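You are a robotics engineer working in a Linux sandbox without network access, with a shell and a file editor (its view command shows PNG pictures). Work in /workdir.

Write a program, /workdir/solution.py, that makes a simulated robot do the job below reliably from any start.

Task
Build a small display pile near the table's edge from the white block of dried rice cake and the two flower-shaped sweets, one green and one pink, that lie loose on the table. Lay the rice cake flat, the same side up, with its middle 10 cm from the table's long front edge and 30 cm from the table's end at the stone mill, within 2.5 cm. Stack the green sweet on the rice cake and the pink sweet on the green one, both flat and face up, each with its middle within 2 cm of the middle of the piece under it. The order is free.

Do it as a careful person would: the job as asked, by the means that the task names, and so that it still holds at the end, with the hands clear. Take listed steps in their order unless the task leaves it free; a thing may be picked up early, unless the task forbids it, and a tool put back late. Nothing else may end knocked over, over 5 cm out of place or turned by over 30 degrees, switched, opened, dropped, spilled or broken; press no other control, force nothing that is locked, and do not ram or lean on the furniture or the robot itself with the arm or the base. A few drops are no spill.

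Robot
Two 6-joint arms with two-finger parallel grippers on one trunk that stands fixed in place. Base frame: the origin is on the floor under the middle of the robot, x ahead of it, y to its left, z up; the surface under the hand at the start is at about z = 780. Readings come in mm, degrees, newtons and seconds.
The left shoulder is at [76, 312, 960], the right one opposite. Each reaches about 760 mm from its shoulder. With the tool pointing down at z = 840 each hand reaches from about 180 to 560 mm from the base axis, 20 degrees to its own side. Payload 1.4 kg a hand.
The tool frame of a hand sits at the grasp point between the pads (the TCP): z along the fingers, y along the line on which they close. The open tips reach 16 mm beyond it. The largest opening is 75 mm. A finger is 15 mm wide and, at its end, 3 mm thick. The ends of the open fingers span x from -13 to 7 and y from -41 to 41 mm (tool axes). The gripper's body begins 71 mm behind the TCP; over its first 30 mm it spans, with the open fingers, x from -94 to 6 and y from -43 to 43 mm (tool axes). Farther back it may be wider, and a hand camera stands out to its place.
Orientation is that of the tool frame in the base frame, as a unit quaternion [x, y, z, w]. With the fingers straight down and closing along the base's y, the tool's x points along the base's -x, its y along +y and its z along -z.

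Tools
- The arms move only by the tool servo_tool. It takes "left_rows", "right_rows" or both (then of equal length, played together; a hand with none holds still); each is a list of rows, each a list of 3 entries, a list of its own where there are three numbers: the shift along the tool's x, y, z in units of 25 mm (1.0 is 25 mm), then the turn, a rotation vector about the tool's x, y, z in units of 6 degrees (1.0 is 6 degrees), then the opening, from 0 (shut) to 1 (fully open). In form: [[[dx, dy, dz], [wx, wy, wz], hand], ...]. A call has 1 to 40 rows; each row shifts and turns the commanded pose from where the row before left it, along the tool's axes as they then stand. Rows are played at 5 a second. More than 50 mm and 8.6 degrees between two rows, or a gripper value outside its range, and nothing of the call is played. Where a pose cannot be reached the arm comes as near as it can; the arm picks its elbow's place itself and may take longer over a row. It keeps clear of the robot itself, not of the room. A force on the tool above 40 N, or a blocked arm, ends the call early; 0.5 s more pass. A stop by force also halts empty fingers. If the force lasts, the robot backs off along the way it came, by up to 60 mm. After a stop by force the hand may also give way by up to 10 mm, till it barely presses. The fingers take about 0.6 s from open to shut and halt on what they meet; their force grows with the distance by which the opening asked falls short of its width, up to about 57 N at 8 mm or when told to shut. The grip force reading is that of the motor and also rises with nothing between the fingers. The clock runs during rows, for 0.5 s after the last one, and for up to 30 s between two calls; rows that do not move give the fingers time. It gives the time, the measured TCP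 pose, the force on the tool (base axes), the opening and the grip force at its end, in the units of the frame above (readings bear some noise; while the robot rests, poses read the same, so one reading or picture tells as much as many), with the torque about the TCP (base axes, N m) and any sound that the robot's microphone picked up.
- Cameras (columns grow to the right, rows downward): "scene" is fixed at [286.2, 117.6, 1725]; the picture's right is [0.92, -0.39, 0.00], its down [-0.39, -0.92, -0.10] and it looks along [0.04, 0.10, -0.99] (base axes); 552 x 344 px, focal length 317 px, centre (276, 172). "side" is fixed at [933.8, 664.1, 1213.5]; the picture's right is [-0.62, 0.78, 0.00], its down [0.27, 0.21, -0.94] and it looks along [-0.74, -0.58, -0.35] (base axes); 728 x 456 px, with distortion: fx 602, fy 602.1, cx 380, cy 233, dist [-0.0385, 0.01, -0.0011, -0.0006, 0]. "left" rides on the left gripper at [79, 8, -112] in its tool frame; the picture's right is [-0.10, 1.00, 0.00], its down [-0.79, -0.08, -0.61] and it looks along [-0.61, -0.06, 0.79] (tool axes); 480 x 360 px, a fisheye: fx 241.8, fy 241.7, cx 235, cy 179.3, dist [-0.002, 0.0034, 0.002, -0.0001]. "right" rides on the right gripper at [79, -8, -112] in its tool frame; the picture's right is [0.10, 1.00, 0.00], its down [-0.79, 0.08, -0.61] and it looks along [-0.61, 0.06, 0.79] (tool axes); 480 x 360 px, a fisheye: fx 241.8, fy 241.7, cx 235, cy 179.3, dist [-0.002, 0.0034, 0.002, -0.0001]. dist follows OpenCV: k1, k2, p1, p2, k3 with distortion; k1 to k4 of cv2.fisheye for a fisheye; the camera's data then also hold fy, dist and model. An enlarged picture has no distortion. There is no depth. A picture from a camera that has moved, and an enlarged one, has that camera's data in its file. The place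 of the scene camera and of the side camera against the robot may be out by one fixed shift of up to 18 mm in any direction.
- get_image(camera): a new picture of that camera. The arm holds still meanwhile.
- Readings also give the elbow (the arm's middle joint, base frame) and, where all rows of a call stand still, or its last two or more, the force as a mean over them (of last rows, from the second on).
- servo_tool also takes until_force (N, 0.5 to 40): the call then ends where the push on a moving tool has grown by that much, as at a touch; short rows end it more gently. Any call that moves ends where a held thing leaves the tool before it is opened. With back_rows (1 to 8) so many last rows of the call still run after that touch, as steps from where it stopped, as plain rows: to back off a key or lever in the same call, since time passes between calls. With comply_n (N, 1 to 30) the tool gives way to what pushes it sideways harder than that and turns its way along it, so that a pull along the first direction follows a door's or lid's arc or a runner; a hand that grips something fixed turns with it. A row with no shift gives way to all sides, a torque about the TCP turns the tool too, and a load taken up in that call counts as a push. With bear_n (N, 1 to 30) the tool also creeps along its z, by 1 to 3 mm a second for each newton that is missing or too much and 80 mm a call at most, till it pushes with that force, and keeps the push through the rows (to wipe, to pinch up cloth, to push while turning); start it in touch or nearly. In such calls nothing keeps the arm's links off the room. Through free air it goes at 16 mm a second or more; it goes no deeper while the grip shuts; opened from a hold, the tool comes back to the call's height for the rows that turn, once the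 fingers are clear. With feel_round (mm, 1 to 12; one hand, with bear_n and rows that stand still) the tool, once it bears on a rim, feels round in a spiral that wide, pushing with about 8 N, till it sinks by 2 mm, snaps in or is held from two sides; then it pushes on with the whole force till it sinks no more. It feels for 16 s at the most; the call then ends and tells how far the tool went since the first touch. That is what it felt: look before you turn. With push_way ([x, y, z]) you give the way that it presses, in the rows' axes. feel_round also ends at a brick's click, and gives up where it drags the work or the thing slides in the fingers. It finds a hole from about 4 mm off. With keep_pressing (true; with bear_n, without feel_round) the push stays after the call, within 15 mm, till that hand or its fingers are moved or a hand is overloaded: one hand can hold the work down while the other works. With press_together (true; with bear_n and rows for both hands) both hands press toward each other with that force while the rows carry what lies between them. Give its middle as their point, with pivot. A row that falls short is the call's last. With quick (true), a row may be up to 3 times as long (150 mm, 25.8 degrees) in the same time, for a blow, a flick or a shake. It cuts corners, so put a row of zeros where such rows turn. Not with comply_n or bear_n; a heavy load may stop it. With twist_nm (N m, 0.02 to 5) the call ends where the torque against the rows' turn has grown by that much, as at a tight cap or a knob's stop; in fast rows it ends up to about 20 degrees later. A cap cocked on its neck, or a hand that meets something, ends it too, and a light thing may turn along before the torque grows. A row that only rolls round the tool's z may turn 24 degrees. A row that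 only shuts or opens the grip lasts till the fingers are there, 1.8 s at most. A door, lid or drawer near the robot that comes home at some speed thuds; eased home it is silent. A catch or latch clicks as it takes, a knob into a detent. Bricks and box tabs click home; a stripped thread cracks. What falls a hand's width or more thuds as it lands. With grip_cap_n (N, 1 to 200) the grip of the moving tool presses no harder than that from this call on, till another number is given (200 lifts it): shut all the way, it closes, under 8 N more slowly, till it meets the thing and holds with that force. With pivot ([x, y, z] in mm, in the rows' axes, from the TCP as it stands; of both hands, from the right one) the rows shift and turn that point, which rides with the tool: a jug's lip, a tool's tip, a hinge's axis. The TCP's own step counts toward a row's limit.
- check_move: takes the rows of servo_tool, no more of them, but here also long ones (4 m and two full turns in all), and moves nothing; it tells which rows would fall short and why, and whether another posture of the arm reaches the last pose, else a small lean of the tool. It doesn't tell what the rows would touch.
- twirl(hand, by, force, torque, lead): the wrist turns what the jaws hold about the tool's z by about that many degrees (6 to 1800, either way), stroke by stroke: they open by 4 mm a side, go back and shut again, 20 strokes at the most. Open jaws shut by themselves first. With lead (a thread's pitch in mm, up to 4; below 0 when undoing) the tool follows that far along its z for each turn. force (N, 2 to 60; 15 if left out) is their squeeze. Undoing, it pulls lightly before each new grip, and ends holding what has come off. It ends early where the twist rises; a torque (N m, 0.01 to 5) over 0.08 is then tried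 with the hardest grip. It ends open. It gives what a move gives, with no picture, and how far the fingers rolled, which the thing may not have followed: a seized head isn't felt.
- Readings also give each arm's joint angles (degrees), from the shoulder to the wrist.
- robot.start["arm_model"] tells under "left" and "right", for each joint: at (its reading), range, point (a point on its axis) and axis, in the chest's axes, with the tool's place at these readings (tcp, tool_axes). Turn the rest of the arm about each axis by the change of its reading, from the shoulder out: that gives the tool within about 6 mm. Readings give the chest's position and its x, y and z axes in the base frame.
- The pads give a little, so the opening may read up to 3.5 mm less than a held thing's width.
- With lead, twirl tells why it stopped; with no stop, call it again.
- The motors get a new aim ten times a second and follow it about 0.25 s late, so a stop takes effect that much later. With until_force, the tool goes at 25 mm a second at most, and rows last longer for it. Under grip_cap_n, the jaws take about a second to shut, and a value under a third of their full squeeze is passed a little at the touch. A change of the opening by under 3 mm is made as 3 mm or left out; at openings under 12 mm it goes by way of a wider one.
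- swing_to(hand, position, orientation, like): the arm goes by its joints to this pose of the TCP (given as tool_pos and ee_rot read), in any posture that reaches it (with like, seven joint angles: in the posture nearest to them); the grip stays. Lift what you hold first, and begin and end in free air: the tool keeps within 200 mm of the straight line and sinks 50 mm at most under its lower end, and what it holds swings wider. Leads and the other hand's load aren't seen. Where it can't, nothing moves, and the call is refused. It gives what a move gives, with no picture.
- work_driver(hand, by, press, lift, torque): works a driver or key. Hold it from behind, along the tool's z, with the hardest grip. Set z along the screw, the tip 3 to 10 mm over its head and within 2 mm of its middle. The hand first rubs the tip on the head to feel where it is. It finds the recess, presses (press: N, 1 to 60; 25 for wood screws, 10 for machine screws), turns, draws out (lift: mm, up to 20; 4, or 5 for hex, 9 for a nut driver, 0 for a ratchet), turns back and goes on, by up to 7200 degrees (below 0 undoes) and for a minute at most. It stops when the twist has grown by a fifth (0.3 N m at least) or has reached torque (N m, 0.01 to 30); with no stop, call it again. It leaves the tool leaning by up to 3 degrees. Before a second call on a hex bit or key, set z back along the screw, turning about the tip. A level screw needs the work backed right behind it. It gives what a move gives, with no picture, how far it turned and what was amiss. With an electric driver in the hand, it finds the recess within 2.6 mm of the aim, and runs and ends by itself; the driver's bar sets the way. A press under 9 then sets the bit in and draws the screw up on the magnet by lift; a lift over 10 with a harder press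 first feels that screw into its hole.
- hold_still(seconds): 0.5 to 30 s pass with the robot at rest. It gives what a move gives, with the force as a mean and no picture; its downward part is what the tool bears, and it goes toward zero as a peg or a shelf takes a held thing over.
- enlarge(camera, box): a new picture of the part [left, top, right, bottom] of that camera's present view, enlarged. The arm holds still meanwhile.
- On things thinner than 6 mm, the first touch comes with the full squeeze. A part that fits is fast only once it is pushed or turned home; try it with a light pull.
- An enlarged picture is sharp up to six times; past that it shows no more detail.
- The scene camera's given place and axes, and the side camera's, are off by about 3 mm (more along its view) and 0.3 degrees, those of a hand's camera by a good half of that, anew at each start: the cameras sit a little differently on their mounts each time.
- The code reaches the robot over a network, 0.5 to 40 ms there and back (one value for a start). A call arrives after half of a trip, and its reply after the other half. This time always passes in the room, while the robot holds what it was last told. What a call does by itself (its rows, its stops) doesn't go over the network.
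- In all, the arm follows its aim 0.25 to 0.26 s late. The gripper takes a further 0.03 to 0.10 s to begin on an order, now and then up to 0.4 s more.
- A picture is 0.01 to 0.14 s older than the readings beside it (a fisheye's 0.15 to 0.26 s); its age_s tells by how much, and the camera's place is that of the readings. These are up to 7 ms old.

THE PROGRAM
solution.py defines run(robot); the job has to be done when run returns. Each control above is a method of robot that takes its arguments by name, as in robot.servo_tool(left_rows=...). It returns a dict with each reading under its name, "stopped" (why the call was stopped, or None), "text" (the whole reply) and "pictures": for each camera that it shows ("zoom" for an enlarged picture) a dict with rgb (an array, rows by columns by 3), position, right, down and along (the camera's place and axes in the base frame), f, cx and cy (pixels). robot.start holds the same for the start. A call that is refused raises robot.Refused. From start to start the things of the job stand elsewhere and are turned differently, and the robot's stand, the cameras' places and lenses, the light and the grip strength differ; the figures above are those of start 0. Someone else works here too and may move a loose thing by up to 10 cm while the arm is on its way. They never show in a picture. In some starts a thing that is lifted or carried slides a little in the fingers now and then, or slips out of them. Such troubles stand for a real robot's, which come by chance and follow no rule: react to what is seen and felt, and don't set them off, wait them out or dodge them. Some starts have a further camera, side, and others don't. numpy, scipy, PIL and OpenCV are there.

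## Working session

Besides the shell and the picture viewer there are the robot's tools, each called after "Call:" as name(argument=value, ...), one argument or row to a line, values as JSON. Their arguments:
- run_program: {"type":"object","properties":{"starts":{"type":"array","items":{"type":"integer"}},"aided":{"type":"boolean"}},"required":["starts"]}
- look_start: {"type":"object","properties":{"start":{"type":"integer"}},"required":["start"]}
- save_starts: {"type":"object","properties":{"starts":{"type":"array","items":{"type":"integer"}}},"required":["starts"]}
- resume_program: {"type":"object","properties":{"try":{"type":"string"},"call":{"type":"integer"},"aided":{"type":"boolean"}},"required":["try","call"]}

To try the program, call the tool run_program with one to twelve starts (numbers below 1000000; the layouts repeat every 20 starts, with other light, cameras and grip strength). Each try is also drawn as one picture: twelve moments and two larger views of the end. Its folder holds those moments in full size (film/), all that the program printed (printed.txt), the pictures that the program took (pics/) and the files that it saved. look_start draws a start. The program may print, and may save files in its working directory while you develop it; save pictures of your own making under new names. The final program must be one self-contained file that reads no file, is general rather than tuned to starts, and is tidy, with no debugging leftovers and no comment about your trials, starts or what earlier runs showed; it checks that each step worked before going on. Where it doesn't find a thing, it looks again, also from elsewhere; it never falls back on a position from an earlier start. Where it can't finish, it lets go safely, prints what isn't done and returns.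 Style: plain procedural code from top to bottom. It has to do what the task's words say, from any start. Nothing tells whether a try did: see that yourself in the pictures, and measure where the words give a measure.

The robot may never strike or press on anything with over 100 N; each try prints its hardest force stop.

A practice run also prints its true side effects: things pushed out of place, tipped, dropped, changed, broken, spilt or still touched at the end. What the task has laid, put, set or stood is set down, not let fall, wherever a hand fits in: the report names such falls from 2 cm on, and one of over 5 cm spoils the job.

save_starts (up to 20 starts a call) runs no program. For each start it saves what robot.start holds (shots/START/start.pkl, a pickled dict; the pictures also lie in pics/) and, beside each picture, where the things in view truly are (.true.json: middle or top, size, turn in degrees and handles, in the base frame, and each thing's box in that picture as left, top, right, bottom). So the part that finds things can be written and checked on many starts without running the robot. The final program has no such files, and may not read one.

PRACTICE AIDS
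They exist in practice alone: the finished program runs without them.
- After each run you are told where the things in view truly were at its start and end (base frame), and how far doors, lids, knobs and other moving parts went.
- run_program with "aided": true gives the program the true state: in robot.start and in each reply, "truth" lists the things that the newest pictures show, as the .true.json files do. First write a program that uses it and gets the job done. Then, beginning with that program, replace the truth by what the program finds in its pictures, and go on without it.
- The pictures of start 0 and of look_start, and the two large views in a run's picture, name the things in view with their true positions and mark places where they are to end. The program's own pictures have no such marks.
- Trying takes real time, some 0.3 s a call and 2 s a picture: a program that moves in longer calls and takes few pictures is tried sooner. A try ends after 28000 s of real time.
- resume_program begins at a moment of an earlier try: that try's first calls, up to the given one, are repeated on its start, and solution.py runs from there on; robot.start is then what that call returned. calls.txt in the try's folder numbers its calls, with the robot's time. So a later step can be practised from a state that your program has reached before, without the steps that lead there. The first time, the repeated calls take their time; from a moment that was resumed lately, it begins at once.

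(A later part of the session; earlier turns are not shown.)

```bash
cd /workdir && sed -n 1,480p dev/main.py
```

```text
"""Pile a rice cake, a green sweet and a pink sweet near the table's front edge.

The scene camera maps the table and the pieces. A hand's camera then guides each grasp and each
setting down, since the arm's readings are only good to some centimetres. After every move the
table is mapped anew, and the next step follows from what is seen. Units: mm and degrees.

A piece is a dict with its name, its axes and its foot. Its z axis points out of the flat side that
is seen, and its foot is the middle of the other side. A sweet's face is known by its yellow dot.
"""
import itertools

import cv2
import numpy as np
from numpy.linalg import norm
from scipy.optimize import least_squares
from scipy.spatial.transform import Rotation

TABLE_Z = 780.0
FROM_FRONT, FROM_END = 100.0, 300.0
WORK_MIDDLE, WORK_RADIUS = np.array([400.0, 40.0, TABLE_Z]), 380.0
UP = np.array([0.0, 0.0, 1.0])

HEIGHT = {"cake": 15.0, "green": 12.0, "pink": 12.0}
BEVEL = {"cake": 2.0, "green": 1.3, "pink": 1.3}
SYMMETRY = {"cake": 180, "green": 72, "pink": 72}
GRASP_STEP = {"cake": 90, "green": 36, "pink": 36}
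COLOUR = {"cake": (0.1, 0.24), "green": (0.0, 0.58), "pink": (0.33, 0.2)}  # log(R/G), log(G/B)
DOT_COLOUR = np.array([0.21, 0.84])
WOOD_GLOW = np.float32([0.25, 0.2, 0.0])  # what the table's light adds to the tint of an upright side
CAKE_HALF = np.array([30.0, 20.0])
PETAL_AT, PETAL_RADIUS, DOT_RADIUS = 9.3, 7.2, 3.5
FIXED = 0.3  # the freedom left to a fit where a tilt or a height is known

SIDE = {"left": 1, "right": -1}
PINCH = np.array([-0.5, 0.0, 11.0])  # where the pads meet a flat piece, in the tool frame
TIP = np.array([7.0, 0.0, 16.0])  # the lowest corner of a leaning finger
TIP_GAP = 2.7  # between that corner and what a piece lies on
RELEASE_GAP = 3.5  # between a sweet and its seat, which keeps the fingertips off the piece below
CAMERA_TILT = 33.0  # between the fingers and the hand camera's sight of the pinch point
FULL_OPENING = 75.0
TILTS = (-38, -25, -15, -5, 5, 15, 22, 30, 38, 45)
GRIP_N = {"cake": 3.0, "green": 4.0, "pink": 4.0}  # the cake dents easily


# Geometry

def turn(vector):
    return Rotation.from_rotvec(vector, degrees=True).as_matrix()


def turn_of(matrix):
    return Rotation.from_matrix(matrix).as_rotvec(degrees=True)


def unit(angles):
    a = np.radians(angles)
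    return np.stack([np.cos(a), np.sin(a), 0 * a], -1)


def heading(vector):
    return np.degrees(np.arctan2(vector[1], vector[0]))


def wrapped(angle, period=360.0):
    return (angle + period / 2) % period - period / 2


def on_level(eye, rays, z):
    return eye + rays * (z - eye[2]) / rays[..., 2:]


def pointing(yaw, tilt):
    """Tool axes with the fingers down, their tips leaning by tilt toward the heading yaw."""
    return turn(UP * yaw) @ turn([0, -tilt, 0]) @ np.diag([-1.0, 1.0, -1.0])


def drawn_back(point, yaw, tilt, height):
    """The place at a height above a point from which fingers of this heading and tilt point at it."""
    return point + (UP - unit(yaw) * np.tan(np.radians(tilt))) * height


def plan_grid(centre, half, step, z):
    """A square of points on a level plane; rows run along x, columns along y."""
    ticks = np.arange(-half, half + step / 2, step)
    x, y = np.meshgrid(centre[0] + ticks, centre[1] + ticks, indexing="ij")
    return np.dstack([x, y, np.full_like(x, z)])


def top_of(piece):
    return piece["foot"] + piece["axes"][:, 2] * HEIGHT[piece["name"]]


def is_raised(piece):
    return piece["foot"][2] > TABLE_Z + 8


def is_tipped(piece):
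    return piece["axes"][2, 2] < np.cos(np.radians(18))


def lies_right(piece):
    return piece["name"] == "cake" or piece["dotted"] and not is_tipped(piece)


def apart(point, other):
    return norm((point - other)[:2])


def distance_to(piece, points):
    """How far points lie outside a piece's rim, seen from above."""
    if piece["name"] == "cake":
        return norm(np.maximum(np.abs((points - piece["foot"]) @ piece["axes"])[..., :2] - CAKE_HALF, 0), axis=-1)
    return np.maximum(norm((points - piece["foot"])[..., :2], axis=-1) - PETAL_AT - PETAL_RADIUS, 0)


# Pictures

def make_view(picture):
    view = dict(picture)
    u, _, v = np.linalg.svd(np.array([picture["right"], picture["down"], picture["along"]], float).T)
    view["axes"] = u @ v
    view["position"] = np.array(picture["position"], float)
    log = np.log(cv2.GaussianBlur(picture["rgb"].astype(np.float32), (0, 0), 0.8) + 10)
    view["tint"] = np.dstack([log[..., 0] - log[..., 1], log[..., 1] - log[..., 2], 0.25 * log.mean(2)])
    return view


def project(view, points):
    c = (points - view["position"]) @ view["axes"]
    r = np.hypot(c[..., 0], c[..., 1]) + 1e-9
    k = view.get("dist", np.zeros(4))
    if view.get("model") == "fisheye":
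        a = np.arctan2(r, c[..., 2])
        a = a * (1 + k[0] * a**2 + k[1] * a**4 + k[2] * a**6 + k[3] * a**8)
    else:
        a = np.minimum(r / np.maximum(c[..., 2], 1e-3), 2.0)
        a = a * (1 + k[0] * a**2 + k[1] * a**4)
    return c[..., :2] * (a / r)[..., None] * [view["f"], view.get("fy", view["f"])] + [view["cx"], view["cy"]]


def sample(image, pixels):
    grid = (pixels - 0.5).astype(np.float32).reshape(-1, pixels.shape[-2], 2)
    out = cv2.remap(image, grid, None, cv2.INTER_LINEAR, borderMode=cv2.BORDER_REPLICATE)
    return out.reshape(pixels.shape[:-1] + image.shape[2:])


def in_picture(view, pixels):
    return np.all((pixels > 2) & (pixels < np.array(view["rgb"].shape[1::-1]) - 2), -1)


def whole_view(rig, camera):
    return make_view(rig["robot"].get_image(camera=camera)["pictures"][camera])


def enlarged_view(rig, camera, centre, radius):
    """A new picture of what lies within a radius of a point."""
    lens = dict(rig["lenses"][camera])
    if camera in SIDE:
        pinch, axes = tool_pose(rig, camera)
        lens["position"], lens["axes"] = pinch + axes @ lens["position"], axes @ lens["axes"]
    size = np.array(lens["rgb"].shape[1::-1])
    half = np.clip(lens["f"] * np.arctan2(radius, norm(centre - lens["position"])), 32, size.min() / 2)
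    middle = np.clip(project(lens, centre), half, size - half)
    box = [int(edge) for edge in np.r_[middle - half, middle + half]]
    return make_view(rig["robot"].enlarge(camera=camera, box=box)["pictures"]["zoom"])


# Finding the pieces

def outline(name):
    """Points and outward normals round a piece, in its own frame."""
    if name == "cake":
        points, normals = [], []
        for side in range(4):
            out, half = CAKE_HALF[side % 2], int(CAKE_HALF[1 - side % 2] - BEVEL[name])
            along = np.linspace(-half, half, half + 1)[:, None]
            points.append(unit(90.0 * side) * out + unit(90.0 * side + 90) * along)
            normals.append(unit(90.0 * side) + 0 * along)
        return np.vstack(points), np.vstack(normals)
    petals = np.repeat(np.arange(5) * 72.0, 17)
    normals = unit(petals + np.tile(np.linspace(-72, 72, 17), 5))
    return unit(petals) * PETAL_AT + normals * PETAL_RADIUS, normals


def edges(name, eye):
    """Points and directions of the edges of a piece that show from a point given in its frame."""
    points, normals = outline(name)
    sight = eye - points
    facing = np.degrees(np.arctan2(np.sum(normals * sight, 1), sight[:, 2]))
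    slope = np.radians(np.where(facing < 0, -facing, np.minimum(45, 4 * facing)))[:, None]
    top = points + UP * HEIGHT[name] + BEVEL[name] * (normals * (np.cos(slope) - 1) + UP * (np.sin(slope) - 1))
    bottom = points + 0.3 * BEVEL[name] * (UP - normals)
    rims = [(top, normals), (bottom[facing > 8], normals[facing > 8])]
    if name != "cake":
        ring = unit(np.arange(0, 360, 24.0))
        rims.append((ring * DOT_RADIUS + UP * (HEIGHT[name] + 0.5), ring))
    return np.vstack([rim[0] for rim in rims]), np.cross(UP, np.vstack([rim[1] for rim in rims]))


def candidates(view, name, foot, reach, step, count):
    """Likely poses of a piece within reach of a place, from its outline and colour in a plan view."""
    grid = plan_grid(foot, reach + 45, step, foot[2] + HEIGHT[name])
    pixels = project(view, grid)
    blur = max(0.3, 0.5 * step * view["f"] / norm(foot - view["position"]))
    plan = sample(cv2.GaussianBlur(view["tint"], (0, 0), blur), pixels)
    gx, gy = np.gradient(plan, step, axis=(0, 1))
    xx, yy, xy = (gx * gx).sum(2), (gy * gy).sum(2), (gx * gy).sum(2)
    weight = in_picture(view, pixels) / (xx + yy + 0.025**2)
    fields = [cv2.GaussianBlur((f * weight).astype(np.float32), (0, 0), 0.8 / step) for f in (xx - yy, 2 * xy)]
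    half = int(50 / step)
    eye = view["position"] - foot
    best, best_yaw = np.full(grid.shape[:2], -1.0), np.zeros(grid.shape[:2])
    for yaw in np.arange(0, SYMMETRY[name], 6.0):
        spin = turn(UP * yaw)
        points, directions = edges(name, eye @ spin)
        points, d = on_level(eye, points @ spin.T - eye, HEIGHT[name]), directions @ spin.T
        cells = np.clip(np.round(points[:, :2] / step).astype(int), -half, half) + half
        score = 0
        for field, w in zip(fields, (d[:, 1]**2 - d[:, 0]**2, -2 * d[:, 0] * d[:, 1])):
            kernel = np.zeros((2 * half + 1, 2 * half + 1), np.float32)
            np.add.at(kernel, tuple(cells.T), w / len(w))
            score = score + cv2.filter2D(field, -1, kernel, borderType=cv2.BORDER_CONSTANT)
        best_yaw[score > best] = yaw
        best = np.maximum(best, score)
    best -= norm(cv2.GaussianBlur(plan, (0, 0), 4 / step)[..., :2] - COLOUR[name], axis=2)
    best[(norm(grid[..., :2] - foot[:2], axis=2) > reach) | ~in_picture(view, pixels)] = -9
    found = []
    for _ in range(count):
        cell = np.unravel_index(best.argmax(), best.shape)
        found.append({"name": name, "foot": grid[cell] - UP * HEIGHT[name], "axes": turn(UP * best_yaw[cell]),
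                      "likeness": best[cell]})
        best[norm(grid - grid[cell], axis=2) < max(4, reach / 12)] = -9
    return found


def edge_shifts(view, tint, pixels, normals, span, scale):
    """How far along its normal the nearest strong edge lies from each pixel, and the trust in it."""
    offsets = np.linspace(-1.5 * span, 1.5 * span, 31)
    lines = pixels[:, None] + offsets[:, None] * normals[:, None]
    changes = [norm(sample(tint, lines + 0.7 * way[:, None]) - sample(tint, lines - 0.7 * way[:, None]), axis=2)
               for way in (normals, normals[:, ::-1] * [1, -1])]
    strength = np.maximum(changes[0] - changes[1], 0)
    peak = (strength * np.exp(-0.5 * (offsets / span)**2)).argmax(1)
    near = strength**2 * (np.abs(offsets - offsets[peak, None]) <= max(1.0, 0.3 * scale)) + 1e-12
    contrast = strength[np.arange(len(peak)), peak]
    trust = contrast**2 / (contrast**2 + 0.02**2) * in_picture(view, pixels)
    return (near * offsets).sum(1) / near.sum(1), trust


def fit_piece(view, guess, lean, rise):
    """Pull a piece onto the edges in a picture; lean and rise say how far it may tilt and change height."""
    name, foot, axes = guess["name"], guess["foot"], guess["axes"]
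    scale = view["f"] / norm(foot - view["position"])
    tint = cv2.GaussianBlur(view["tint"], (0, 0), max(0.3, 0.15 * scale))
    prior = np.diag([0.02, 0.02, 1 / rise, 1 / lean, 1 / lean, 0.05])**2
    for width in (3.0, 2.5, 2.0, 1.5, 1.2, 1.0, 0.8, 0.6, 0.6):
        points, directions = edges(name, (view["position"] - foot) @ axes)
        arms = points @ axes.T
        pixels = project(view, foot + arms)
        along = project(view, foot + arms + 0.1 * directions @ axes.T) - pixels
        normals = along[:, ::-1] * [1, -1] / norm(along, axis=1, keepdims=True)
        span = max(1.2, width * scale)
        shifts, trust = edge_shifts(view, tint, pixels, normals, span, scale)
        moves = list(np.eye(3)) + [np.radians(np.cross(axis, arms)) for axis in np.eye(3)]
        slopes = 10 * np.stack([((project(view, foot + arms + 0.1 * m) - pixels) * normals).sum(1) for m in moves], 1)
        back = np.r_[0, 0, guess["foot"][2] - foot[2], np.degrees(np.cross(axes[:, 2], guess["axes"][:, 2]))[:2], 0]
        step = np.zeros(6)
        for sharpness in (0.8, 0.8, 0.5, 0.5):
            weights = trust / (1 + ((shifts - slopes @ step) / (span * sharpness))**2)**2 / (1 + 0.5 * width * scale)**2
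            step = np.linalg.solve(slopes.T @ (slopes * weights[:, None]) + prior,
                                   slopes.T @ (weights * shifts) + prior @ back)
        foot, axes = foot + step[:3], turn(step[3:]) @ axes
    support = np.mean(trust * np.exp(-0.5 * ((shifts - slopes @ step) / max(0.6, 0.35 * scale))**2))
    face = outline(name)[0] * (0.9 if name == "cake" else 0.65)
    colour, middle = (np.median(sample(view["tint"], project(view, foot + (ring + UP * HEIGHT[name]) @ axes.T)), 0)[:2]
                      for ring in (face, face / 6))
    dot = DOT_COLOUR - COLOUR[name]
    return {"name": name, "foot": foot, "axes": axes, "support": support, "off_colour": norm(colour - COLOUR[name]),
            "dotted": (middle - colour) @ dot > 0.45 * dot @ dot}


def best_fit(fits):
    return max(fits, key=lambda fit: fit["support"], default=None)


def merit(fit):
    return fit["support"] - fit["off_colour"]


def find_in(view, name, foot, reach, up=UP, lean=4.0, rise=15.0):
    """The piece within reach of a place in a picture, facing about the way up, or None."""
    slant = Rotation.align_vectors(up, UP)[0].as_matrix()
    view = dict(view, position=foot + (view["position"] - foot) @ slant, axes=slant.T @ view["axes"],
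                tint=view["tint"] - WOOD_GLOW * np.float32(1 - up[2]))
    levels = (0, -12, 12) if rise > 12 and reach > 20 else (0,)
    fits = [fit_piece(view, guess, lean, rise)
            for level in levels for guess in candidates(view, name, foot + UP * level, reach, 0.7, 4)]
    return best_fit(dict(fit, foot=foot + slant @ (fit["foot"] - foot), axes=slant @ fit["axes"])
                    for fit in fits if fit["support"] > 0.5 and fit["off_colour"] < 0.33)


def look_for(rig, camera, name, foot, reach, up=UP, lean=4.0):
    """The piece within reach of a place, from a new enlarged picture, or None."""
    view = enlarged_view(rig, camera, foot + up * HEIGHT[name] / 2, reach + (42 if name == "cake" else 26))
    return find_in(view, name, foot, reach, up, *((FIXED, FIXED) if camera == "scene" else (lean,)))


def search(rig, camera, view, name):
    """Look closely at the likely places in a whole picture, till one of them clearly shows the piece."""
    found = []
    for guess in candidates(view, name, WORK_MIDDLE, WORK_RADIUS, 1.5, 6):
        piece = look_for(rig, camera, name, guess["foot"], 25)
        if piece and merit(piece) > 0.35 and lies_right(piece):
            found.append(piece)
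            if merit(piece) > 0.52:
                break
    return max(found, key=merit, default=None)


def laid_on_table(piece):
    return dict(piece, foot=np.r_[piece["foot"][:2], TABLE_Z], axes=turn(UP * heading(piece["axes"][:, 0])))


def search_by_hand(rig, name):
    """Look for a piece from above with each hand's camera."""
    for hand, x, tilt in (("right", 330, 0), ("left", 330, 0), ("right", 440, 15), ("left", 440, 15)):
        place = np.array([x, SIDE[hand] * 130, TABLE_Z + 170])
        move(rig, hand, place, pointing(-SIDE[hand] * 15, tilt), FULL_OPENING)
        piece = search(rig, hand, whole_view(rig, hand), name)
        park(rig, hand)
        if piece:
            return laid_on_table(piece)
    return None


def fits_at_any_slant(view, name, place):
    """The poses that fit a sweet near a place in a hand's picture, however it lies."""
    middle = top_of(candidates(view, name, place + UP * 8, 55, 0.7, 1)[0]) - UP * 3
    sight = (view["position"] - middle) / norm(view["position"] - middle)
    ups = [UP] + [turn(unit(way) * slope) @ UP for slope in (38, 65, 90) for way in range(0, 360, 30)]
    fits = [find_in(view, name, middle - up * 6, 22, up, 8.0) for up in ups if up @ sight > 0.35]
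    return [fit for fit in fits if fit and fit["support"] > 0.58 and fit["axes"][:, 2] @ sight > 0.35]


def inspect(rig, name, place):
    """Look at a sweet from one side after another, till it is clear how it lies. Gives the best fit, or None."""
    fits = []
    for hand in sorted(SIDE, key=lambda hand: -SIDE[hand] * place[1]):
        for swing in (0, -55, 55):
            yaw = azimuth(rig, hand, place) + swing
            pose = drawn_back(place, yaw, 25, 90), pointing(yaw, 22)
            if joint_margin(rig, hand, *pose) > 3:
                move(rig, hand, *pose, FULL_OPENING)
                fits += fits_at_any_slant(enlarged_view(rig, hand, place + UP * 20, 80), name, place)
            if fits and best_fit(fits)["support"] > 0.7:
                park(rig, hand)
                return best_fit(fits)
        park(rig, hand)
    return best_fit(fits)


def check_sweets(rig, view, pieces, goal):
    """Inspect a sweet that the scene camera leaves in doubt, as after a fall, and mend the map."""
    for name, other in (("pink", "green"), ("green", "pink")):
        sweet = pieces.get(name)
        if not sweet:
            hints = [hint["foot"] for hint in candidates(view, name, WORK_MIDDLE, WORK_RADIUS, 1.5, 4)
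                     if hint["likeness"] > 0.1 and -FROM_FRONT < hint["foot"][0] - goal[0] < 170
                     and not (other in pieces and apart(hint["foot"], pieces[other]["foot"]) < 12)]
            hints += [plan["ended_at"] for plan in rig["failed"][name][-1:]]
            seen = hints and inspect(rig, name, hints[0])
            sweet = laid_on_table(seen) if seen and lies_right(seen) else seen
        elif name not in rig["seated"] and (sweet["support"] < 0.75 or distance_to(pieces["cake"], sweet["foot"]) < 20):
            seen = inspect(rig, name, sweet["foot"])
            sweet = seen if seen and not lies_right(seen) else sweet
        if sweet:
            pieces[name] = sweet
            if is_raised(sweet) or not lies_right(sweet):
                return


def survey(rig):
    """A picture from the scene camera and the pieces in it; a sweet seen over the cake is put at its level."""
    view = whole_view(rig, "scene")
    pieces = {}
    for name in ("cake", "pink", "green"):
        covered = name == "green" and "pink" in rig["seated"] and "pink" in pieces and is_raised(pieces["pink"])
        piece = None if covered else search(rig, "scene", view, name)
        if not piece and name == "cake":
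            piece = search_by_hand(rig, name)
        if piece and name != "cake" and "cake" in pieces:
            level = HEIGHT["cake"] + HEIGHT["green"] * (name == "pink" and "green" in rig["seated"])
            top = on_level(view["position"], top_of(piece) - view["position"], TABLE_Z + level + HEIGHT[name])
            if distance_to(pieces["cake"], top) < 6:
                piece["foot"] = top - UP * HEIGHT[name]
        if piece:
            pieces[name] = piece
    return view, pieces


# Measuring the table

def wood_at(view, points):
    """Which of the points show bare wood, and which are in the picture at all."""
    warmth = view["rgb"][..., 0].astype(np.float32) - view["rgb"][..., 2]
    pixels = project(view, points)
    seen = in_picture(view, pixels)
    return seen & (sample(warmth, pixels) > 0.45 * np.percentile(warmth, 90)), seen


def table_edge(view, axis, farthest):
    """Points on the straight border where the table begins along x (axis 0) or along y (axis 1)."""
    grid = plan_grid([400, -150], 500, 2.0, TABLE_Z)
    wood, seen = wood_at(view, grid)
    labels = cv2.connectedComponents(wood.astype(np.uint8), connectivity=4)[1]
    table = labels == np.bincount(labels[wood], minlength=1).argmax()
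    if axis:
        grid, table, seen = grid.swapaxes(0, 1), table.T, seen.T
    first, lanes = table.argmax(0), np.arange(len(grid))
    points = grid[first, lanes] - np.eye(3)[axis]
    points = points[(first > 5) & seen[first - 5, lanes] & (points[:, 0] < farthest)]
    best = points[:0]
    for slope in np.arange(-0.25, 0.25, 0.005) if len(points) else ():
        offsets = points[:, axis] - slope * points[:, 1 - axis]
        close = np.abs(offsets[:, None] - offsets) < 2.0
        best = max(best, points[close[close.sum(1).argmax()]], key=len)
    return best if len(best) >= 40 else None


def end_by_hand(rig, inward, along, front, pieces):
    """Where the table ends along its front edge, from the right hand's camera.

    The front edge and the pieces, whose places are mapped, tell where that camera truly is.
    """
    ends, weights = [], []
    for x, y, yaw in ((70, -200, 10), (50, -150, 0), (60, -250, 20), (90, -220, 0)):
        move(rig, "right", np.array([front + x, y, TABLE_Z + 190]), pointing(yaw, 0), 0)
        view = whole_view(rig, "right")
        eye, front_points, end_points = view["position"], table_edge(view, 0, front + 80), table_edge(view, 1, front + 220)
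        pairs = [(look_for(rig, "right", name, piece["foot"], 60), piece) for name, piece in pieces.items()]
        pairs = [(top_of(seen), top_of(mapped)) for seen, mapped in pairs if seen]
        if front_points is None or end_points is None or not pairs:
            continue

        def misses(p):
            def place(points, z):
                return on_level(eye + p[:3], (points - eye) @ turn(p[3:6]).T, z)
            return np.concatenate([p[:6] / [20, 20, 8, 5, 5, 5],
                                   (place(front_points, TABLE_Z) @ inward - front) * 2 / len(front_points)**0.5,
                                   (place(end_points, TABLE_Z) @ along - p[6]) * 2 / len(end_points)**0.5]
                                  + [place(seen, mapped[2]) - mapped for seen, mapped in pairs])

        fit = least_squares(misses, np.r_[np.zeros(6), end_points[:, 1].mean()])
        if fit.cost < 15:
            ends.append(fit.x[6])
            weights.append(1 / np.linalg.inv(fit.jac.T @ fit.jac)[6, 6])
    park(rig, "right")
    return np.average(ends, weights=weights) if ends else None


def find_goal(rig, view, pieces):
    """The place for the cake's middle in the scene camera's map, or None."""
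    front_points = table_edge(view, 0, 650)
    if front_points is None:
        return None
    inward = unit(-np.degrees(np.arctan(np.polyfit(front_points[:, 1], front_points[:, 0], 1)[0])))
    along = np.cross(UP, inward)
    front = np.mean(front_points @ inward)
    end_points = table_edge(view, 1, front + 340)
    if end_points is not None and np.std(end_points @ along) < 2:
        end = np.mean(end_points @ along)
    else:
        end = end_by_hand(rig, inward, along, front, pieces)
    return None if end is None else inward * (front + FROM_FRONT) + along * (end + FROM_END) + UP * TABLE_Z


# Moving the arms

def tool_pose(rig, hand):
    """The pinch point and the tool's axes, as read."""
```

```bash
cd /workdir && sed -n 480,940p dev/main.py
```

```text
    """The pinch point and the tool's axes, as read."""
    axes = Rotation.from_quat(rig["read"][hand + "_ee_rot"]).as_matrix()
    return np.array(rig["read"][hand + "_tool_pos"]) + axes @ PINCH, axes


def rows_between(start, end, opening, stride, swing_step):
    """Rows that lead straight from one pose (pinch point, axes) to another."""
    shift = (end[0] - end[1] @ PINCH) - (start[0] - start[1] @ PINCH)
    swing = turn_of(start[1].T @ end[1])
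    count = int(min(34, max(norm(shift) / stride, norm(swing) / swing_step))) + 1
    return [[(shift @ start[1] @ turn(swing * i / count) / count / 25).tolist(), (swing / count / 6).tolist(),
             float(opening / FULL_OPENING)] for i in range(count)]


def move(rig, hand, pinch, axes, opening, stride=35.0, rest=1, **options):
    """Go straight to a pose. The way is taken from the readings, so a repeat makes up for the arm's lag."""
    rows = rows_between(tool_pose(rig, hand), (pinch, axes), opening, stride, 7.0)
    rows += [[[0, 0, 0], [0, 0, 0], rows[-1][2]]] * rest
    rig["read"] = rig["robot"].servo_tool(**{hand + "_rows": rows}, **options)
    return not rig["read"]["stopped"] and norm(tool_pose(rig, hand)[0] - pinch) < 30


def set_fingers(rig, hand, opening, **options):
    move(rig, hand, *tool_pose(rig, hand), opening, rest=5, **options)


def rise_to(rig, hand, z, opening):
    """Go straight up till the pinch point is at a height."""
    for _ in range(3):
        pinch, axes = tool_pose(rig, hand)
        if pinch[2] > z - 4:
            break
        if not move(rig, hand, pinch + UP * (z - pinch[2]), axes, opening, stride=20.0):
            return False
    return True


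def park(rig, hand):
    """Take an empty hand up and out of the scene camera's view."""
    opening = np.clip(rig["read"][hand + "_gripper_width"], 0, FULL_OPENING)
    rise_to(rig, hand, TABLE_Z + 65, opening)
    pinch, axes = tool_pose(rig, hand)
    if pinch[2] < TABLE_Z + 130:
        outward, tilt = azimuth(rig, hand, pinch), np.degrees(np.arccos(-axes[2, 2]))
        move(rig, hand, drawn_back(pinch, outward, tilt, 85), pointing(outward, tilt), opening)
    place = np.array([280.0, SIDE[hand] * 520.0, TABLE_Z + 210])
    move(rig, hand, place, pointing(SIDE[hand] * 45, 0), FULL_OPENING, stride=45.0, grip_cap_n=GRIP_N["cake"])


# Choosing a hand and a grasp

def azimuth(rig, hand, point):
    return heading(point - rig["robot"].start["arm_model"][hand]["point"][0])


def joint_margin(rig, hand, pinch, axes):
    """How far the joints stay from their stops and the elbow from stretched or folded; below 0 if out of reach."""
    start = rig["robot"].start
    model = {key: np.array(value, float) for key, value in start["arm_model"][hand].items()}
    target = pinch - axes @ PINCH - start["chest position"]
    angles = np.array([model["axis"][0, 2] * azimuth(rig, hand, pinch), 40, 0, 80, 50, 90, 0])
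    for _ in range(12):
        spin, tool, joints = np.eye(3), np.zeros(3), []
        for point, axis, change in zip(model["point"], model["axis"], angles - model["at"]):
            point, axis = spin @ point + tool, spin @ axis
            joints.append((point, axis))
            swing = turn(axis * change)
            spin, tool = swing @ spin, swing @ (tool - point) + point
        tool = spin @ model["tcp"] + tool
        miss = np.r_[target - tool, turn_of(axes @ model["tool_axes"] @ spin.T)]
        if norm(miss) < 2:
            margins = np.minimum(angles - model["range"][:, 0], model["range"][:, 1] - angles)
            return min(np.delete(margins, 2).min(), (angles[3] - 30) / 2, 158 - angles[3])
        points, ways = np.array(joints).swapaxes(0, 1)
        step = np.linalg.lstsq(np.hstack([np.radians(np.cross(ways, tool - points)), ways]).T, miss, rcond=None)[0]
        angles = angles + step / max(1, np.abs(step).max() / 25)
    return -1


def posture_cost(rig, hand, foot, yaw, tilt):
    """How awkward it is to work at a place with this hand, heading and tilt."""
    outward = azimuth(rig, hand, foot)
    margin = min(joint_margin(rig, hand, foot + spare, pointing(yaw, tilt)) for spare in (UP * 10, UP * 45 + unit(outward) * 18))
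    return np.inf if margin < 0 else max(0, 14 - margin)**2 / 20 + ((yaw - outward) / 45)**2


def way_in(rig, plan, foot):
    """The two poses by which a hand comes to look at a piece."""
    outward, yaw, tilt = azimuth(rig, plan["hand"], foot), plan["yaw"], plan["tilt"]
    return [(drawn_back(foot, outward, tilt, 135), pointing(outward, tilt)),
            (drawn_back(foot, yaw, plan["approach"], 80), pointing(yaw, tilt))]


def clears_body(rig, plan, foot, target):
    """Whether the robot lets the arm work at both places, with some room to spare toward its body."""
    hand, tilt, spare = plan["hand"], plan["tilt"], np.array([-22.0, 0.0, 10.0])
    poses = [tool_pose(rig, hand), *way_in(rig, plan, foot),
             (foot + spare, pointing(plan["yaw"], tilt)), (target + spare, pointing(plan["place_yaw"], plan["place_tilt"]))]
    rows = [row for start, end in zip(poses, poses[1:]) for row in rows_between(start, end, FULL_OPENING, 300, 60)]
    return not any("fall short" in key for key in rig["robot"].check_move(**{hand + "_rows": rows}))


def grip_width(piece, axes):
    if piece["name"] != "cake":
        return 2 * (PETAL_AT + PETAL_RADIUS) - 2
    return 2 * CAKE_HALF[np.abs(axes[:, 1] @ piece["axes"][:, :2]).argmax()]


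def opening_for(width):
    return min(FULL_OPENING, width + 22)


def crowding_cost(view, piece, others, yaw):
    """How near the open fingers come to other things when they go down round a piece."""
    width = grip_width(piece, pointing(yaw, 0))
    sideways = np.array([width / 2 + 7, opening_for(width) / 2 + 4])
    points = np.array([piece["foot"] + unit(yaw) * x + unit(yaw + 90) * y
                       for x in (-8, 0, 8) for y in np.r_[sideways, -sideways]])
    beside = [other for other in others if top_of(other)[2] > piece["foot"][2] + 4]
    gap = min((distance_to(other, points).min() for other in beside), default=np.inf)
    return max(0, 12 - gap)**2 / 4 + 6 * np.mean(~wood_at(view, points)[0]) * (not is_raised(piece))


def holds(piece):
    """The ways to take a piece and lay it face up: the hand's heading, its tilt before and after, and a cost.

    The approach is the tilt of the hand's way down, which has to keep the piece's seen side in view.
    """
    up = piece["axes"][:, 2]
    if is_tipped(piece):
        yaws = heading(up) + np.array([0, 180])
    else:
        yaws = heading(piece["axes"][:, 0]) + np.arange(0, 360, GRASP_STEP[piece["name"]])
    if lies_right(piece):
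        return [{"yaw": yaw, "tilt": tilt, "place_tilt": tilt, "approach": tilt, "cost": ((tilt - 15) / 8)**2}
                for yaw in yaws for tilt in TILTS if tilt > 0]
    ways = []
    for yaw, tilt, place_tilt in itertools.product(yaws, TILTS, TILTS):
        slope = np.degrees(np.arctan2(-up @ unit(yaw), up[2]))
        left = abs(wrapped(slope + 180 * (not piece["dotted"]) + place_tilt - tilt))
        if tilt > -20 and -57 < tilt + CAMERA_TILT - slope < 84:
            ways.append({"yaw": yaw, "tilt": tilt, "place_tilt": place_tilt, "approach": max(tilt, slope - 50),
                         "cost": (max(0, left - 20) / 10)**2 + ((tilt - 15) / 15)**2 + ((place_tilt - 10) / 15)**2})
    return ways


def lift_for(piece, others, target):
    """How high a piece is lifted to pass over what lies in its way; a pile at the target is seen to later."""
    way = np.linspace(piece["foot"], target, 40)
    tops = [top_of(other)[2] for other in others
            if distance_to(other, way).min() < 55 and distance_to(other, target) > 0]
    bottom = TABLE_Z if is_tipped(piece) else piece["foot"][2]
    return max(tops + [bottom]) - bottom + 16 + apart(piece["foot"], target) / 35


def plan_carry(rig, view, piece, others, target):
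    """The best hand, headings and tilts for taking a piece to a target, or None if no hand can."""
    plans, foot = [], piece["foot"]
    nudge = piece["name"] == "cake" and apart(foot, target) < 45
    for hand in SIDE:
        here, there = azimuth(rig, hand, foot), azimuth(rig, hand, target)
        placings = {tilt: min((posture_cost(rig, hand, target, yaw, tilt) + abs(yaw) / 90, yaw)
                              for yaw in (there, there / 2, 0.0, there + 90)) for tilt in TILTS}
        for hold in holds(piece):
            yaw, tilt = here + wrapped(hold["yaw"] - here), hold["tilt"]
            place_cost, place_yaw = placings[hold["place_tilt"]]
            if abs(yaw - here) > 115 or place_cost == np.inf:
                continue
            cost = hold["cost"] + place_cost + posture_cost(rig, hand, foot, yaw, tilt)
            cost += crowding_cost(view, piece, others, yaw) + 4 * (grip_width(piece, pointing(yaw, 0)) > 50)
            cost += sum(1 + (tilt == old["tilt"]) + (abs(yaw - old["yaw"]) < 18)
                        for old in rig["failed"][piece["name"]] if old["hand"] == hand)
            plans.append(dict(hold, cost=cost, hand=hand, yaw=yaw, place_yaw=yaw if nudge else place_yaw))
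    for plan in sorted(plans, key=lambda plan: plan["cost"]):
        if plan["cost"] < np.inf and clears_body(rig, plan, foot, target):
            return dict(plan, lift=lift_for(piece, others, target))
    return None


def free_spot(view, pieces, goal):
    """Bare table between the arms, away from the pieces and from the goal."""
    spots = plan_grid([goal[0] + 15, 0], 180, 15.0, TABLE_Z).reshape(-1, 3)
    spots = spots[np.abs(spots[:, 0] - goal[0] - 15) < 65]
    ring = np.vstack([unit(np.arange(0, 360, 30.0)) * radius for radius in (20, 45)])
    room = np.min([distance_to(piece, spots) for piece in pieces.values()] + [norm(spots - goal, axis=1) - 50], axis=0)
    cost = (norm(spots[:, :2] - [370, 0], axis=1) + 8 * np.maximum(0, 60 - room)
            + 300 * np.mean(~wood_at(view, spots[:, None] + ring)[0], axis=1))
    return spots[cost.argmin()]


# Picking up and setting down

def grasp_pose(piece, tilt, near):
    """The pinch point and tool axes that grasp a piece, turned as little as possible from the axes near."""
    up = piece["axes"][:, 2]
    if is_tipped(piece):
        axes = max((pointing(heading(up) + yaw, tilt) for yaw in (0, 180)), key=lambda a: np.sum(a * near))
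        return piece["foot"] + up * (HEIGHT[piece["name"]] / 2 + 2) + UP * 3, axes
    axes = max((piece["axes"] @ pointing(yaw, tilt) for yaw in range(0, 360, GRASP_STEP[piece["name"]])),
               key=lambda a: np.sum(a * near))
    return piece["foot"] + up * (TIP_GAP - up @ axes @ (TIP - PINCH)), axes


def reach_round(rig, plan, mapped, opening):
    """Bring the open fingers round a mapped piece. Gives the piece as the hand sees it, or None if that failed."""
    hand, name, tilt = plan["hand"], mapped["name"], plan["tilt"]
    for pinch, axes in way_in(rig, plan, mapped["foot"]):
        move(rig, hand, pinch, axes, opening, stride=40.0)
    piece = look_for(rig, hand, name, mapped["foot"], 55, mapped["axes"][:, 2])
    if not piece:
        return None
    # The arm's frame and the map disagree a little; a greater difference means that the piece was moved.
    last_drift, rig["drift"][hand] = rig["drift"][hand], piece["foot"] - mapped["foot"]
    if min(apart(rig["drift"][hand], last_drift), apart(piece["foot"], mapped["foot"])) > 35:
        return None
    pinch, axes = grasp_pose(piece, tilt, tool_pose(rig, hand)[1])
    forces = []
    for gap in (40, 16, 0, 0, 0, 0):
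        up = UP if is_tipped(piece) else piece["axes"][:, 2]
        aim = drawn_back(pinch + up * min(gap, 16), plan["yaw"], plan["approach"], max(gap - 16, 0))
        if not move(rig, hand, aim, axes, opening, stride=12.0 if gap else 5.0):
            return None
        forces.append(rig["read"][hand + "_wrist_force"][2])
        if gap or tilt < 40 or is_tipped(piece):  # else the camera would see a flat piece almost edge on
            piece = look_for(rig, hand, name, piece["foot"], 14, piece["axes"][:, 2], 4.0 if gap > 16 else FIXED)
        if not piece:
            return None
        pinch, axes = grasp_pose(piece, tilt, axes)
        miss = np.abs(pointing(0, tilt) @ axes.T @ (tool_pose(rig, hand)[0] - pinch))
        touching = gap == 0 and forces[-1] > max(forces[:2]) + 2.2
        if np.all(miss < ([7, 8, 5] if touching else [3.5, 4.5, 1.7])):
            break
    if touching:
        ease_off(rig, hand, up, opening)
    return piece if np.all(miss < [7, 8, 5]) else None


def holding(rig, hand, width):
    return 0.7 * width < rig["read"][hand + "_gripper_width"] < width + 5


def held_piece(rig, hand, view, grip):
    """The piece in the fingers as a picture shows it; grip is that piece in the tool's frame and is updated."""
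    pinch, axes = tool_pose(rig, hand)
    fits = [fit_piece(view, dict(grip, foot=pinch + axes @ (grip["foot"] + [slide, 0, 0]), axes=axes @ grip["axes"]), 8, 5)
            for slide in (0, -5, 5, -10, 10)]
    best = best_fit(fits)
    if best["support"] > 0.5:
        grip.update(foot=(best["foot"] - pinch) @ axes, axes=axes.T @ best["axes"])
    return dict(best, foot=pinch + axes @ grip["foot"], axes=axes @ grip["axes"])


def lower(rig, hand, up, depth):
    """Go down in small steps by a depth, or till the held piece bears lightly on something. Tells if it does."""
    start, sunk, forces = tool_pose(rig, hand)[0], [0.0], []
    while sunk[-1] < depth - 0.5 and len(sunk) < depth + 7:
        pinch, axes = tool_pose(rig, hand)
        if not move(rig, hand, pinch - up * min(2.0, depth - sunk[-1] + 0.5), axes, 0, rest=3):
            break
        sunk.append((start - tool_pose(rig, hand)[0]) @ up)
        forces.append(rig["read"][hand + "_wrist_force"][2])
        stalled = len(sunk) > 4 and sunk[-1] - sunk[-4] < 1.3
        if forces[-1] > (2.5 if stalled else min(6.0, np.median(forces[:-2] or [2.0]) + 2.2)):
            return True
    return False


def ease_off(rig, hand, up, opening):
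    """Lift the hand by a hair, so that its fingertips don't drag on what is under them."""
    start = tool_pose(rig, hand)[0]
    for _ in range(5):
        pinch, axes = tool_pose(rig, hand)
        if (pinch - start) @ up > 1.2:
            break
        move(rig, hand, pinch + up * 2.5, axes, opening, rest=2)


def bring_over(rig, plan, grip, width, seat, below):
    """Carry the held piece low over the table to just above a seat, found anew on the piece below if there is one.

    Gives the seat, the upward direction there and the gap that is left, or None if that failed.
    """
    hand = plan["hand"]
    pinch, axes = tool_pose(rig, hand)
    foot = pinch + axes @ grip["foot"]
    axes = turn(UP * wrapped(plan["place_yaw"] - plan["yaw"])) @ axes
    up, low = axes @ grip["axes"][:, 2], foot[2] + plan["lift"]
    stages = [np.r_[seat[:2], max(low, seat[2] + 22) if below else low]]
    if below and apart(foot, seat) > 110:
        stages.insert(0, np.r_[(seat + (foot - seat) * 85 / apart(foot, seat))[:2], low])
    for stage in stages:
        aim = stage - axes @ grip["foot"]
        if not (rise_to(rig, hand, aim[2], 0) and holding(rig, hand, width) and move(rig, hand, aim, axes, 0, stride=20.0)):
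            return None
    for look, gap in enumerate((14, 7, 7, 7) if below else (18,)):
        if not holding(rig, hand, width):
            return None
        reach = 40 if below and look == 0 else 12
        view = enlarged_view(rig, hand, (seat + tool_pose(rig, hand)[0]) / 2, reach + 45)
        held = held_piece(rig, hand, view, grip)
        base = below and look < 2 and find_in(view, below, seat - up * HEIGHT[below], reach, up, FIXED if look else 4.0)
        seat = top_of(base) if base else seat
        if look == 0:
            if below and not base:
                return None
            up = base["axes"][:, 2] if base else up
            axes = turn(np.degrees(np.cross(held["axes"][:, 2], up))) @ tool_pose(rig, hand)[1]
        elif look > 1 and norm(np.cross(held["foot"] - seat, up)) < 4:
            break
        if not move(rig, hand, seat + up * gap - axes @ grip["foot"], axes, 0, stride=8.0):
            return None
    pinch, axes = tool_pose(rig, hand)
    return seat, up, (pinch + axes @ grip["foot"] - seat) @ up


def well_seated(rig, hand, name, seat, up, opening):
    """Lift the open hand off a piece and see whether that lies flat on its seat."""
    rise_to(rig, hand, seat[2] + 45, opening)
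    piece = look_for(rig, hand, name, seat, 14)
    return bool(piece) and apart(piece["foot"], seat) < 12 and abs((piece["foot"] - seat) @ up) < 7 and (
        piece["axes"][:, 2] @ up > np.cos(np.radians(8)))


def take_hold(rig, plan, mapped, width):
    """Shut the fingers gently on a mapped piece. Gives the piece as the hand saw it, or None if it isn't held."""
    piece = reach_round(rig, plan, mapped, opening_for(width))
    if not piece:
        return None
    set_fingers(rig, plan["hand"], 0, grip_cap_n=GRIP_N[piece["name"]])
    if holding(rig, plan["hand"], width):
        return piece
    set_fingers(rig, plan["hand"], opening_for(width))
    return None


def carry(rig, plan, mapped, target, below):
    """Take a piece to a mapped target and set it down there; where that fails, put it back. Tells if it worked."""
    hand, name = plan["hand"], mapped["name"]
    width = grip_width(mapped, pointing(plan["yaw"], 0))
    piece = take_hold(rig, plan, mapped, width)
    if not piece:
        return False
    pinch, axes = tool_pose(rig, hand)
    squeeze = np.diag([1, min(1, (rig["read"][hand + "_gripper_width"] + 1) / width), 1])
    grip = {"name": name, "foot": (piece["foot"] - pinch) @ axes * [1, 0, 1], "axes": squeeze @ axes.T @ piece["axes"]}
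    over = bring_over(rig, plan, grip, width, target + rig["drift"][hand], below)
    if not holding(rig, hand, width):
        return False
    if over:
        seat, up, gap = over
        if lower(rig, hand, up, gap - RELEASE_GAP if below else gap + 25) and below:
            ease_off(rig, hand, up, 0)
    else:
        rise_to(rig, hand, max(pinch[2] + 25, target[2] + 35), 0)
        move(rig, hand, np.r_[pinch[:2], tool_pose(rig, hand)[0][2]], axes, 0, stride=20.0)
        lower(rig, hand, UP, tool_pose(rig, hand)[0][2] - pinch[2] + 2)
    set_fingers(rig, hand, opening_for(width))
    if over and (name == "cake" or below and well_seated(rig, hand, name, seat, up, opening_for(width))):
        rig["seated"].add(name)
    return bool(over)


def turn_over(rig, plan, mapped, target):
    """Take a tipped sweet to a target, turn it toward face up and let it settle there. Tells if it was held."""
    hand, width = plan["hand"], grip_width(mapped, pointing(plan["yaw"], 0))
    if not take_hold(rig, plan, mapped, width):
        return False
    z = tool_pose(rig, hand)[0][2]
    rise_to(rig, hand, z + plan["lift"] + 8, 0)
    for height in (plan["lift"] + 8, 22):
        move(rig, hand, np.r_[target[:2], z + height], pointing(plan["place_yaw"], plan["place_tilt"]), 0, stride=20.0)
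        if not holding(rig, hand, width):
            return False
    lower(rig, hand, UP, 55)
    ease_off(rig, hand, UP, 0)
    set_fingers(rig, hand, opening_for(width))
    return True


# The job

def next_step(rig, pieces, goal):
    """The piece to move next, its target (None for any free spot) and the piece to set it on; None when all is done."""
    cake, green, pink = (pieces.get(name) for name in ("cake", "green", "pink"))
    for sweet in (pink, green):
        if sweet and not lies_right(sweet):
            return sweet["name"], None, None
    stacked = [sweet for sweet in (pink, green) if sweet and is_raised(sweet)]
    tolerance = 16 if stacked else min(15, 5 + 3 * rig["cake_moves"])
    cake_placed = "cake" in rig["seated"] and apart(cake["foot"], goal) < tolerance
    if stacked:
        top = stacked[0]
        sound = cake_placed and top["name"] in rig["seated"] and apart(top["foot"], cake["foot"]) < 12 + 5 * (top is pink)
        if top is pink:
            return None if sound and "green" in rig["seated"] else ("pink", None, None)
        if sound:
            return "pink", top_of(green), "green"
        return ("green", top_of(cake), "cake") if cake_placed else ("green", None, None)
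    if cake_placed:
        return "green", top_of(cake), "cake"
    for sweet in (pink, green):
        if sweet and apart(sweet["foot"], goal) < 75:
            return sweet["name"], None, None
    return "cake", goal, None


def take_step(rig, view, pieces, goal, name, target, below):
    """Move a piece to its target, by way of a free spot if no one hand reaches both places well."""
    piece, others = pieces[name], [other for key, other in pieces.items() if key != name]
    plan = None if target is None else plan_carry(rig, view, piece, others, target)
    if not plan or plan["cost"] > 14:
        spot = free_spot(view, pieces, goal)
        relay = plan_carry(rig, view, piece, others, spot)
        if relay and (not plan or relay["cost"] < plan["cost"] - 6 and apart(spot, piece["foot"]) > 110):
            plan, target, below = relay, spot, None
    if not plan:
        return False
    rig["seated"].discard(name)
    if carry(rig, plan, piece, target, below) if lies_right(piece) else turn_over(rig, plan, piece, target):
        rig["cake_moves"] += target is goal
    else:
        rig["failed"][name].append(dict(plan, ended_at=np.r_[tool_pose(rig, plan["hand"])[0][:2], TABLE_Z]))
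    park(rig, plan["hand"])
    return True


def run(robot):
    rig = {"robot": robot, "read": robot.start, "seated": set(), "cake_moves": 0,
           "drift": {hand: np.zeros(3) for hand in SIDE}, "failed": {name: [] for name in HEIGHT},
           "lenses": {camera: make_view(robot.start["pictures"][camera]) for camera in ("scene", *SIDE)}}
    for hand in SIDE:
        pinch, axes = tool_pose(rig, hand)
        lens = rig["lenses"][hand]
        lens["position"], lens["axes"] = (lens["position"] - pinch) @ axes, axes.T @ lens["axes"]
    for hand in SIDE:
        park(rig, hand)

    goal, setbacks = None, []
    for _ in range(24):
        if len(setbacks) == 3:
            break
        view, pieces = survey(rig)
        goal = find_goal(rig, view, pieces) if goal is None else goal
        if goal is None or "cake" not in pieces:
            setbacks.append("the table's edges weren't found" if goal is None else "the rice cake wasn't found")
            continue
        check_sweets(rig, view, pieces, goal)
        step = next_step(rig, pieces, goal)
        if step is None:
            print("The pile is built.")
            return
        name = step[0]
        piece = pieces.get(name) or search_by_hand(rig, name)
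        if not piece:
            setbacks.append(f"the {name} sweet wasn't found")
        elif not take_step(rig, view, dict(pieces, **{name: piece}), goal, *step):
            setbacks.append(f"no hand reaches the {name} piece")
    print("The pile isn't finished:", setbacks[-1] if setbacks else "the pieces didn't stay where they were put")
```

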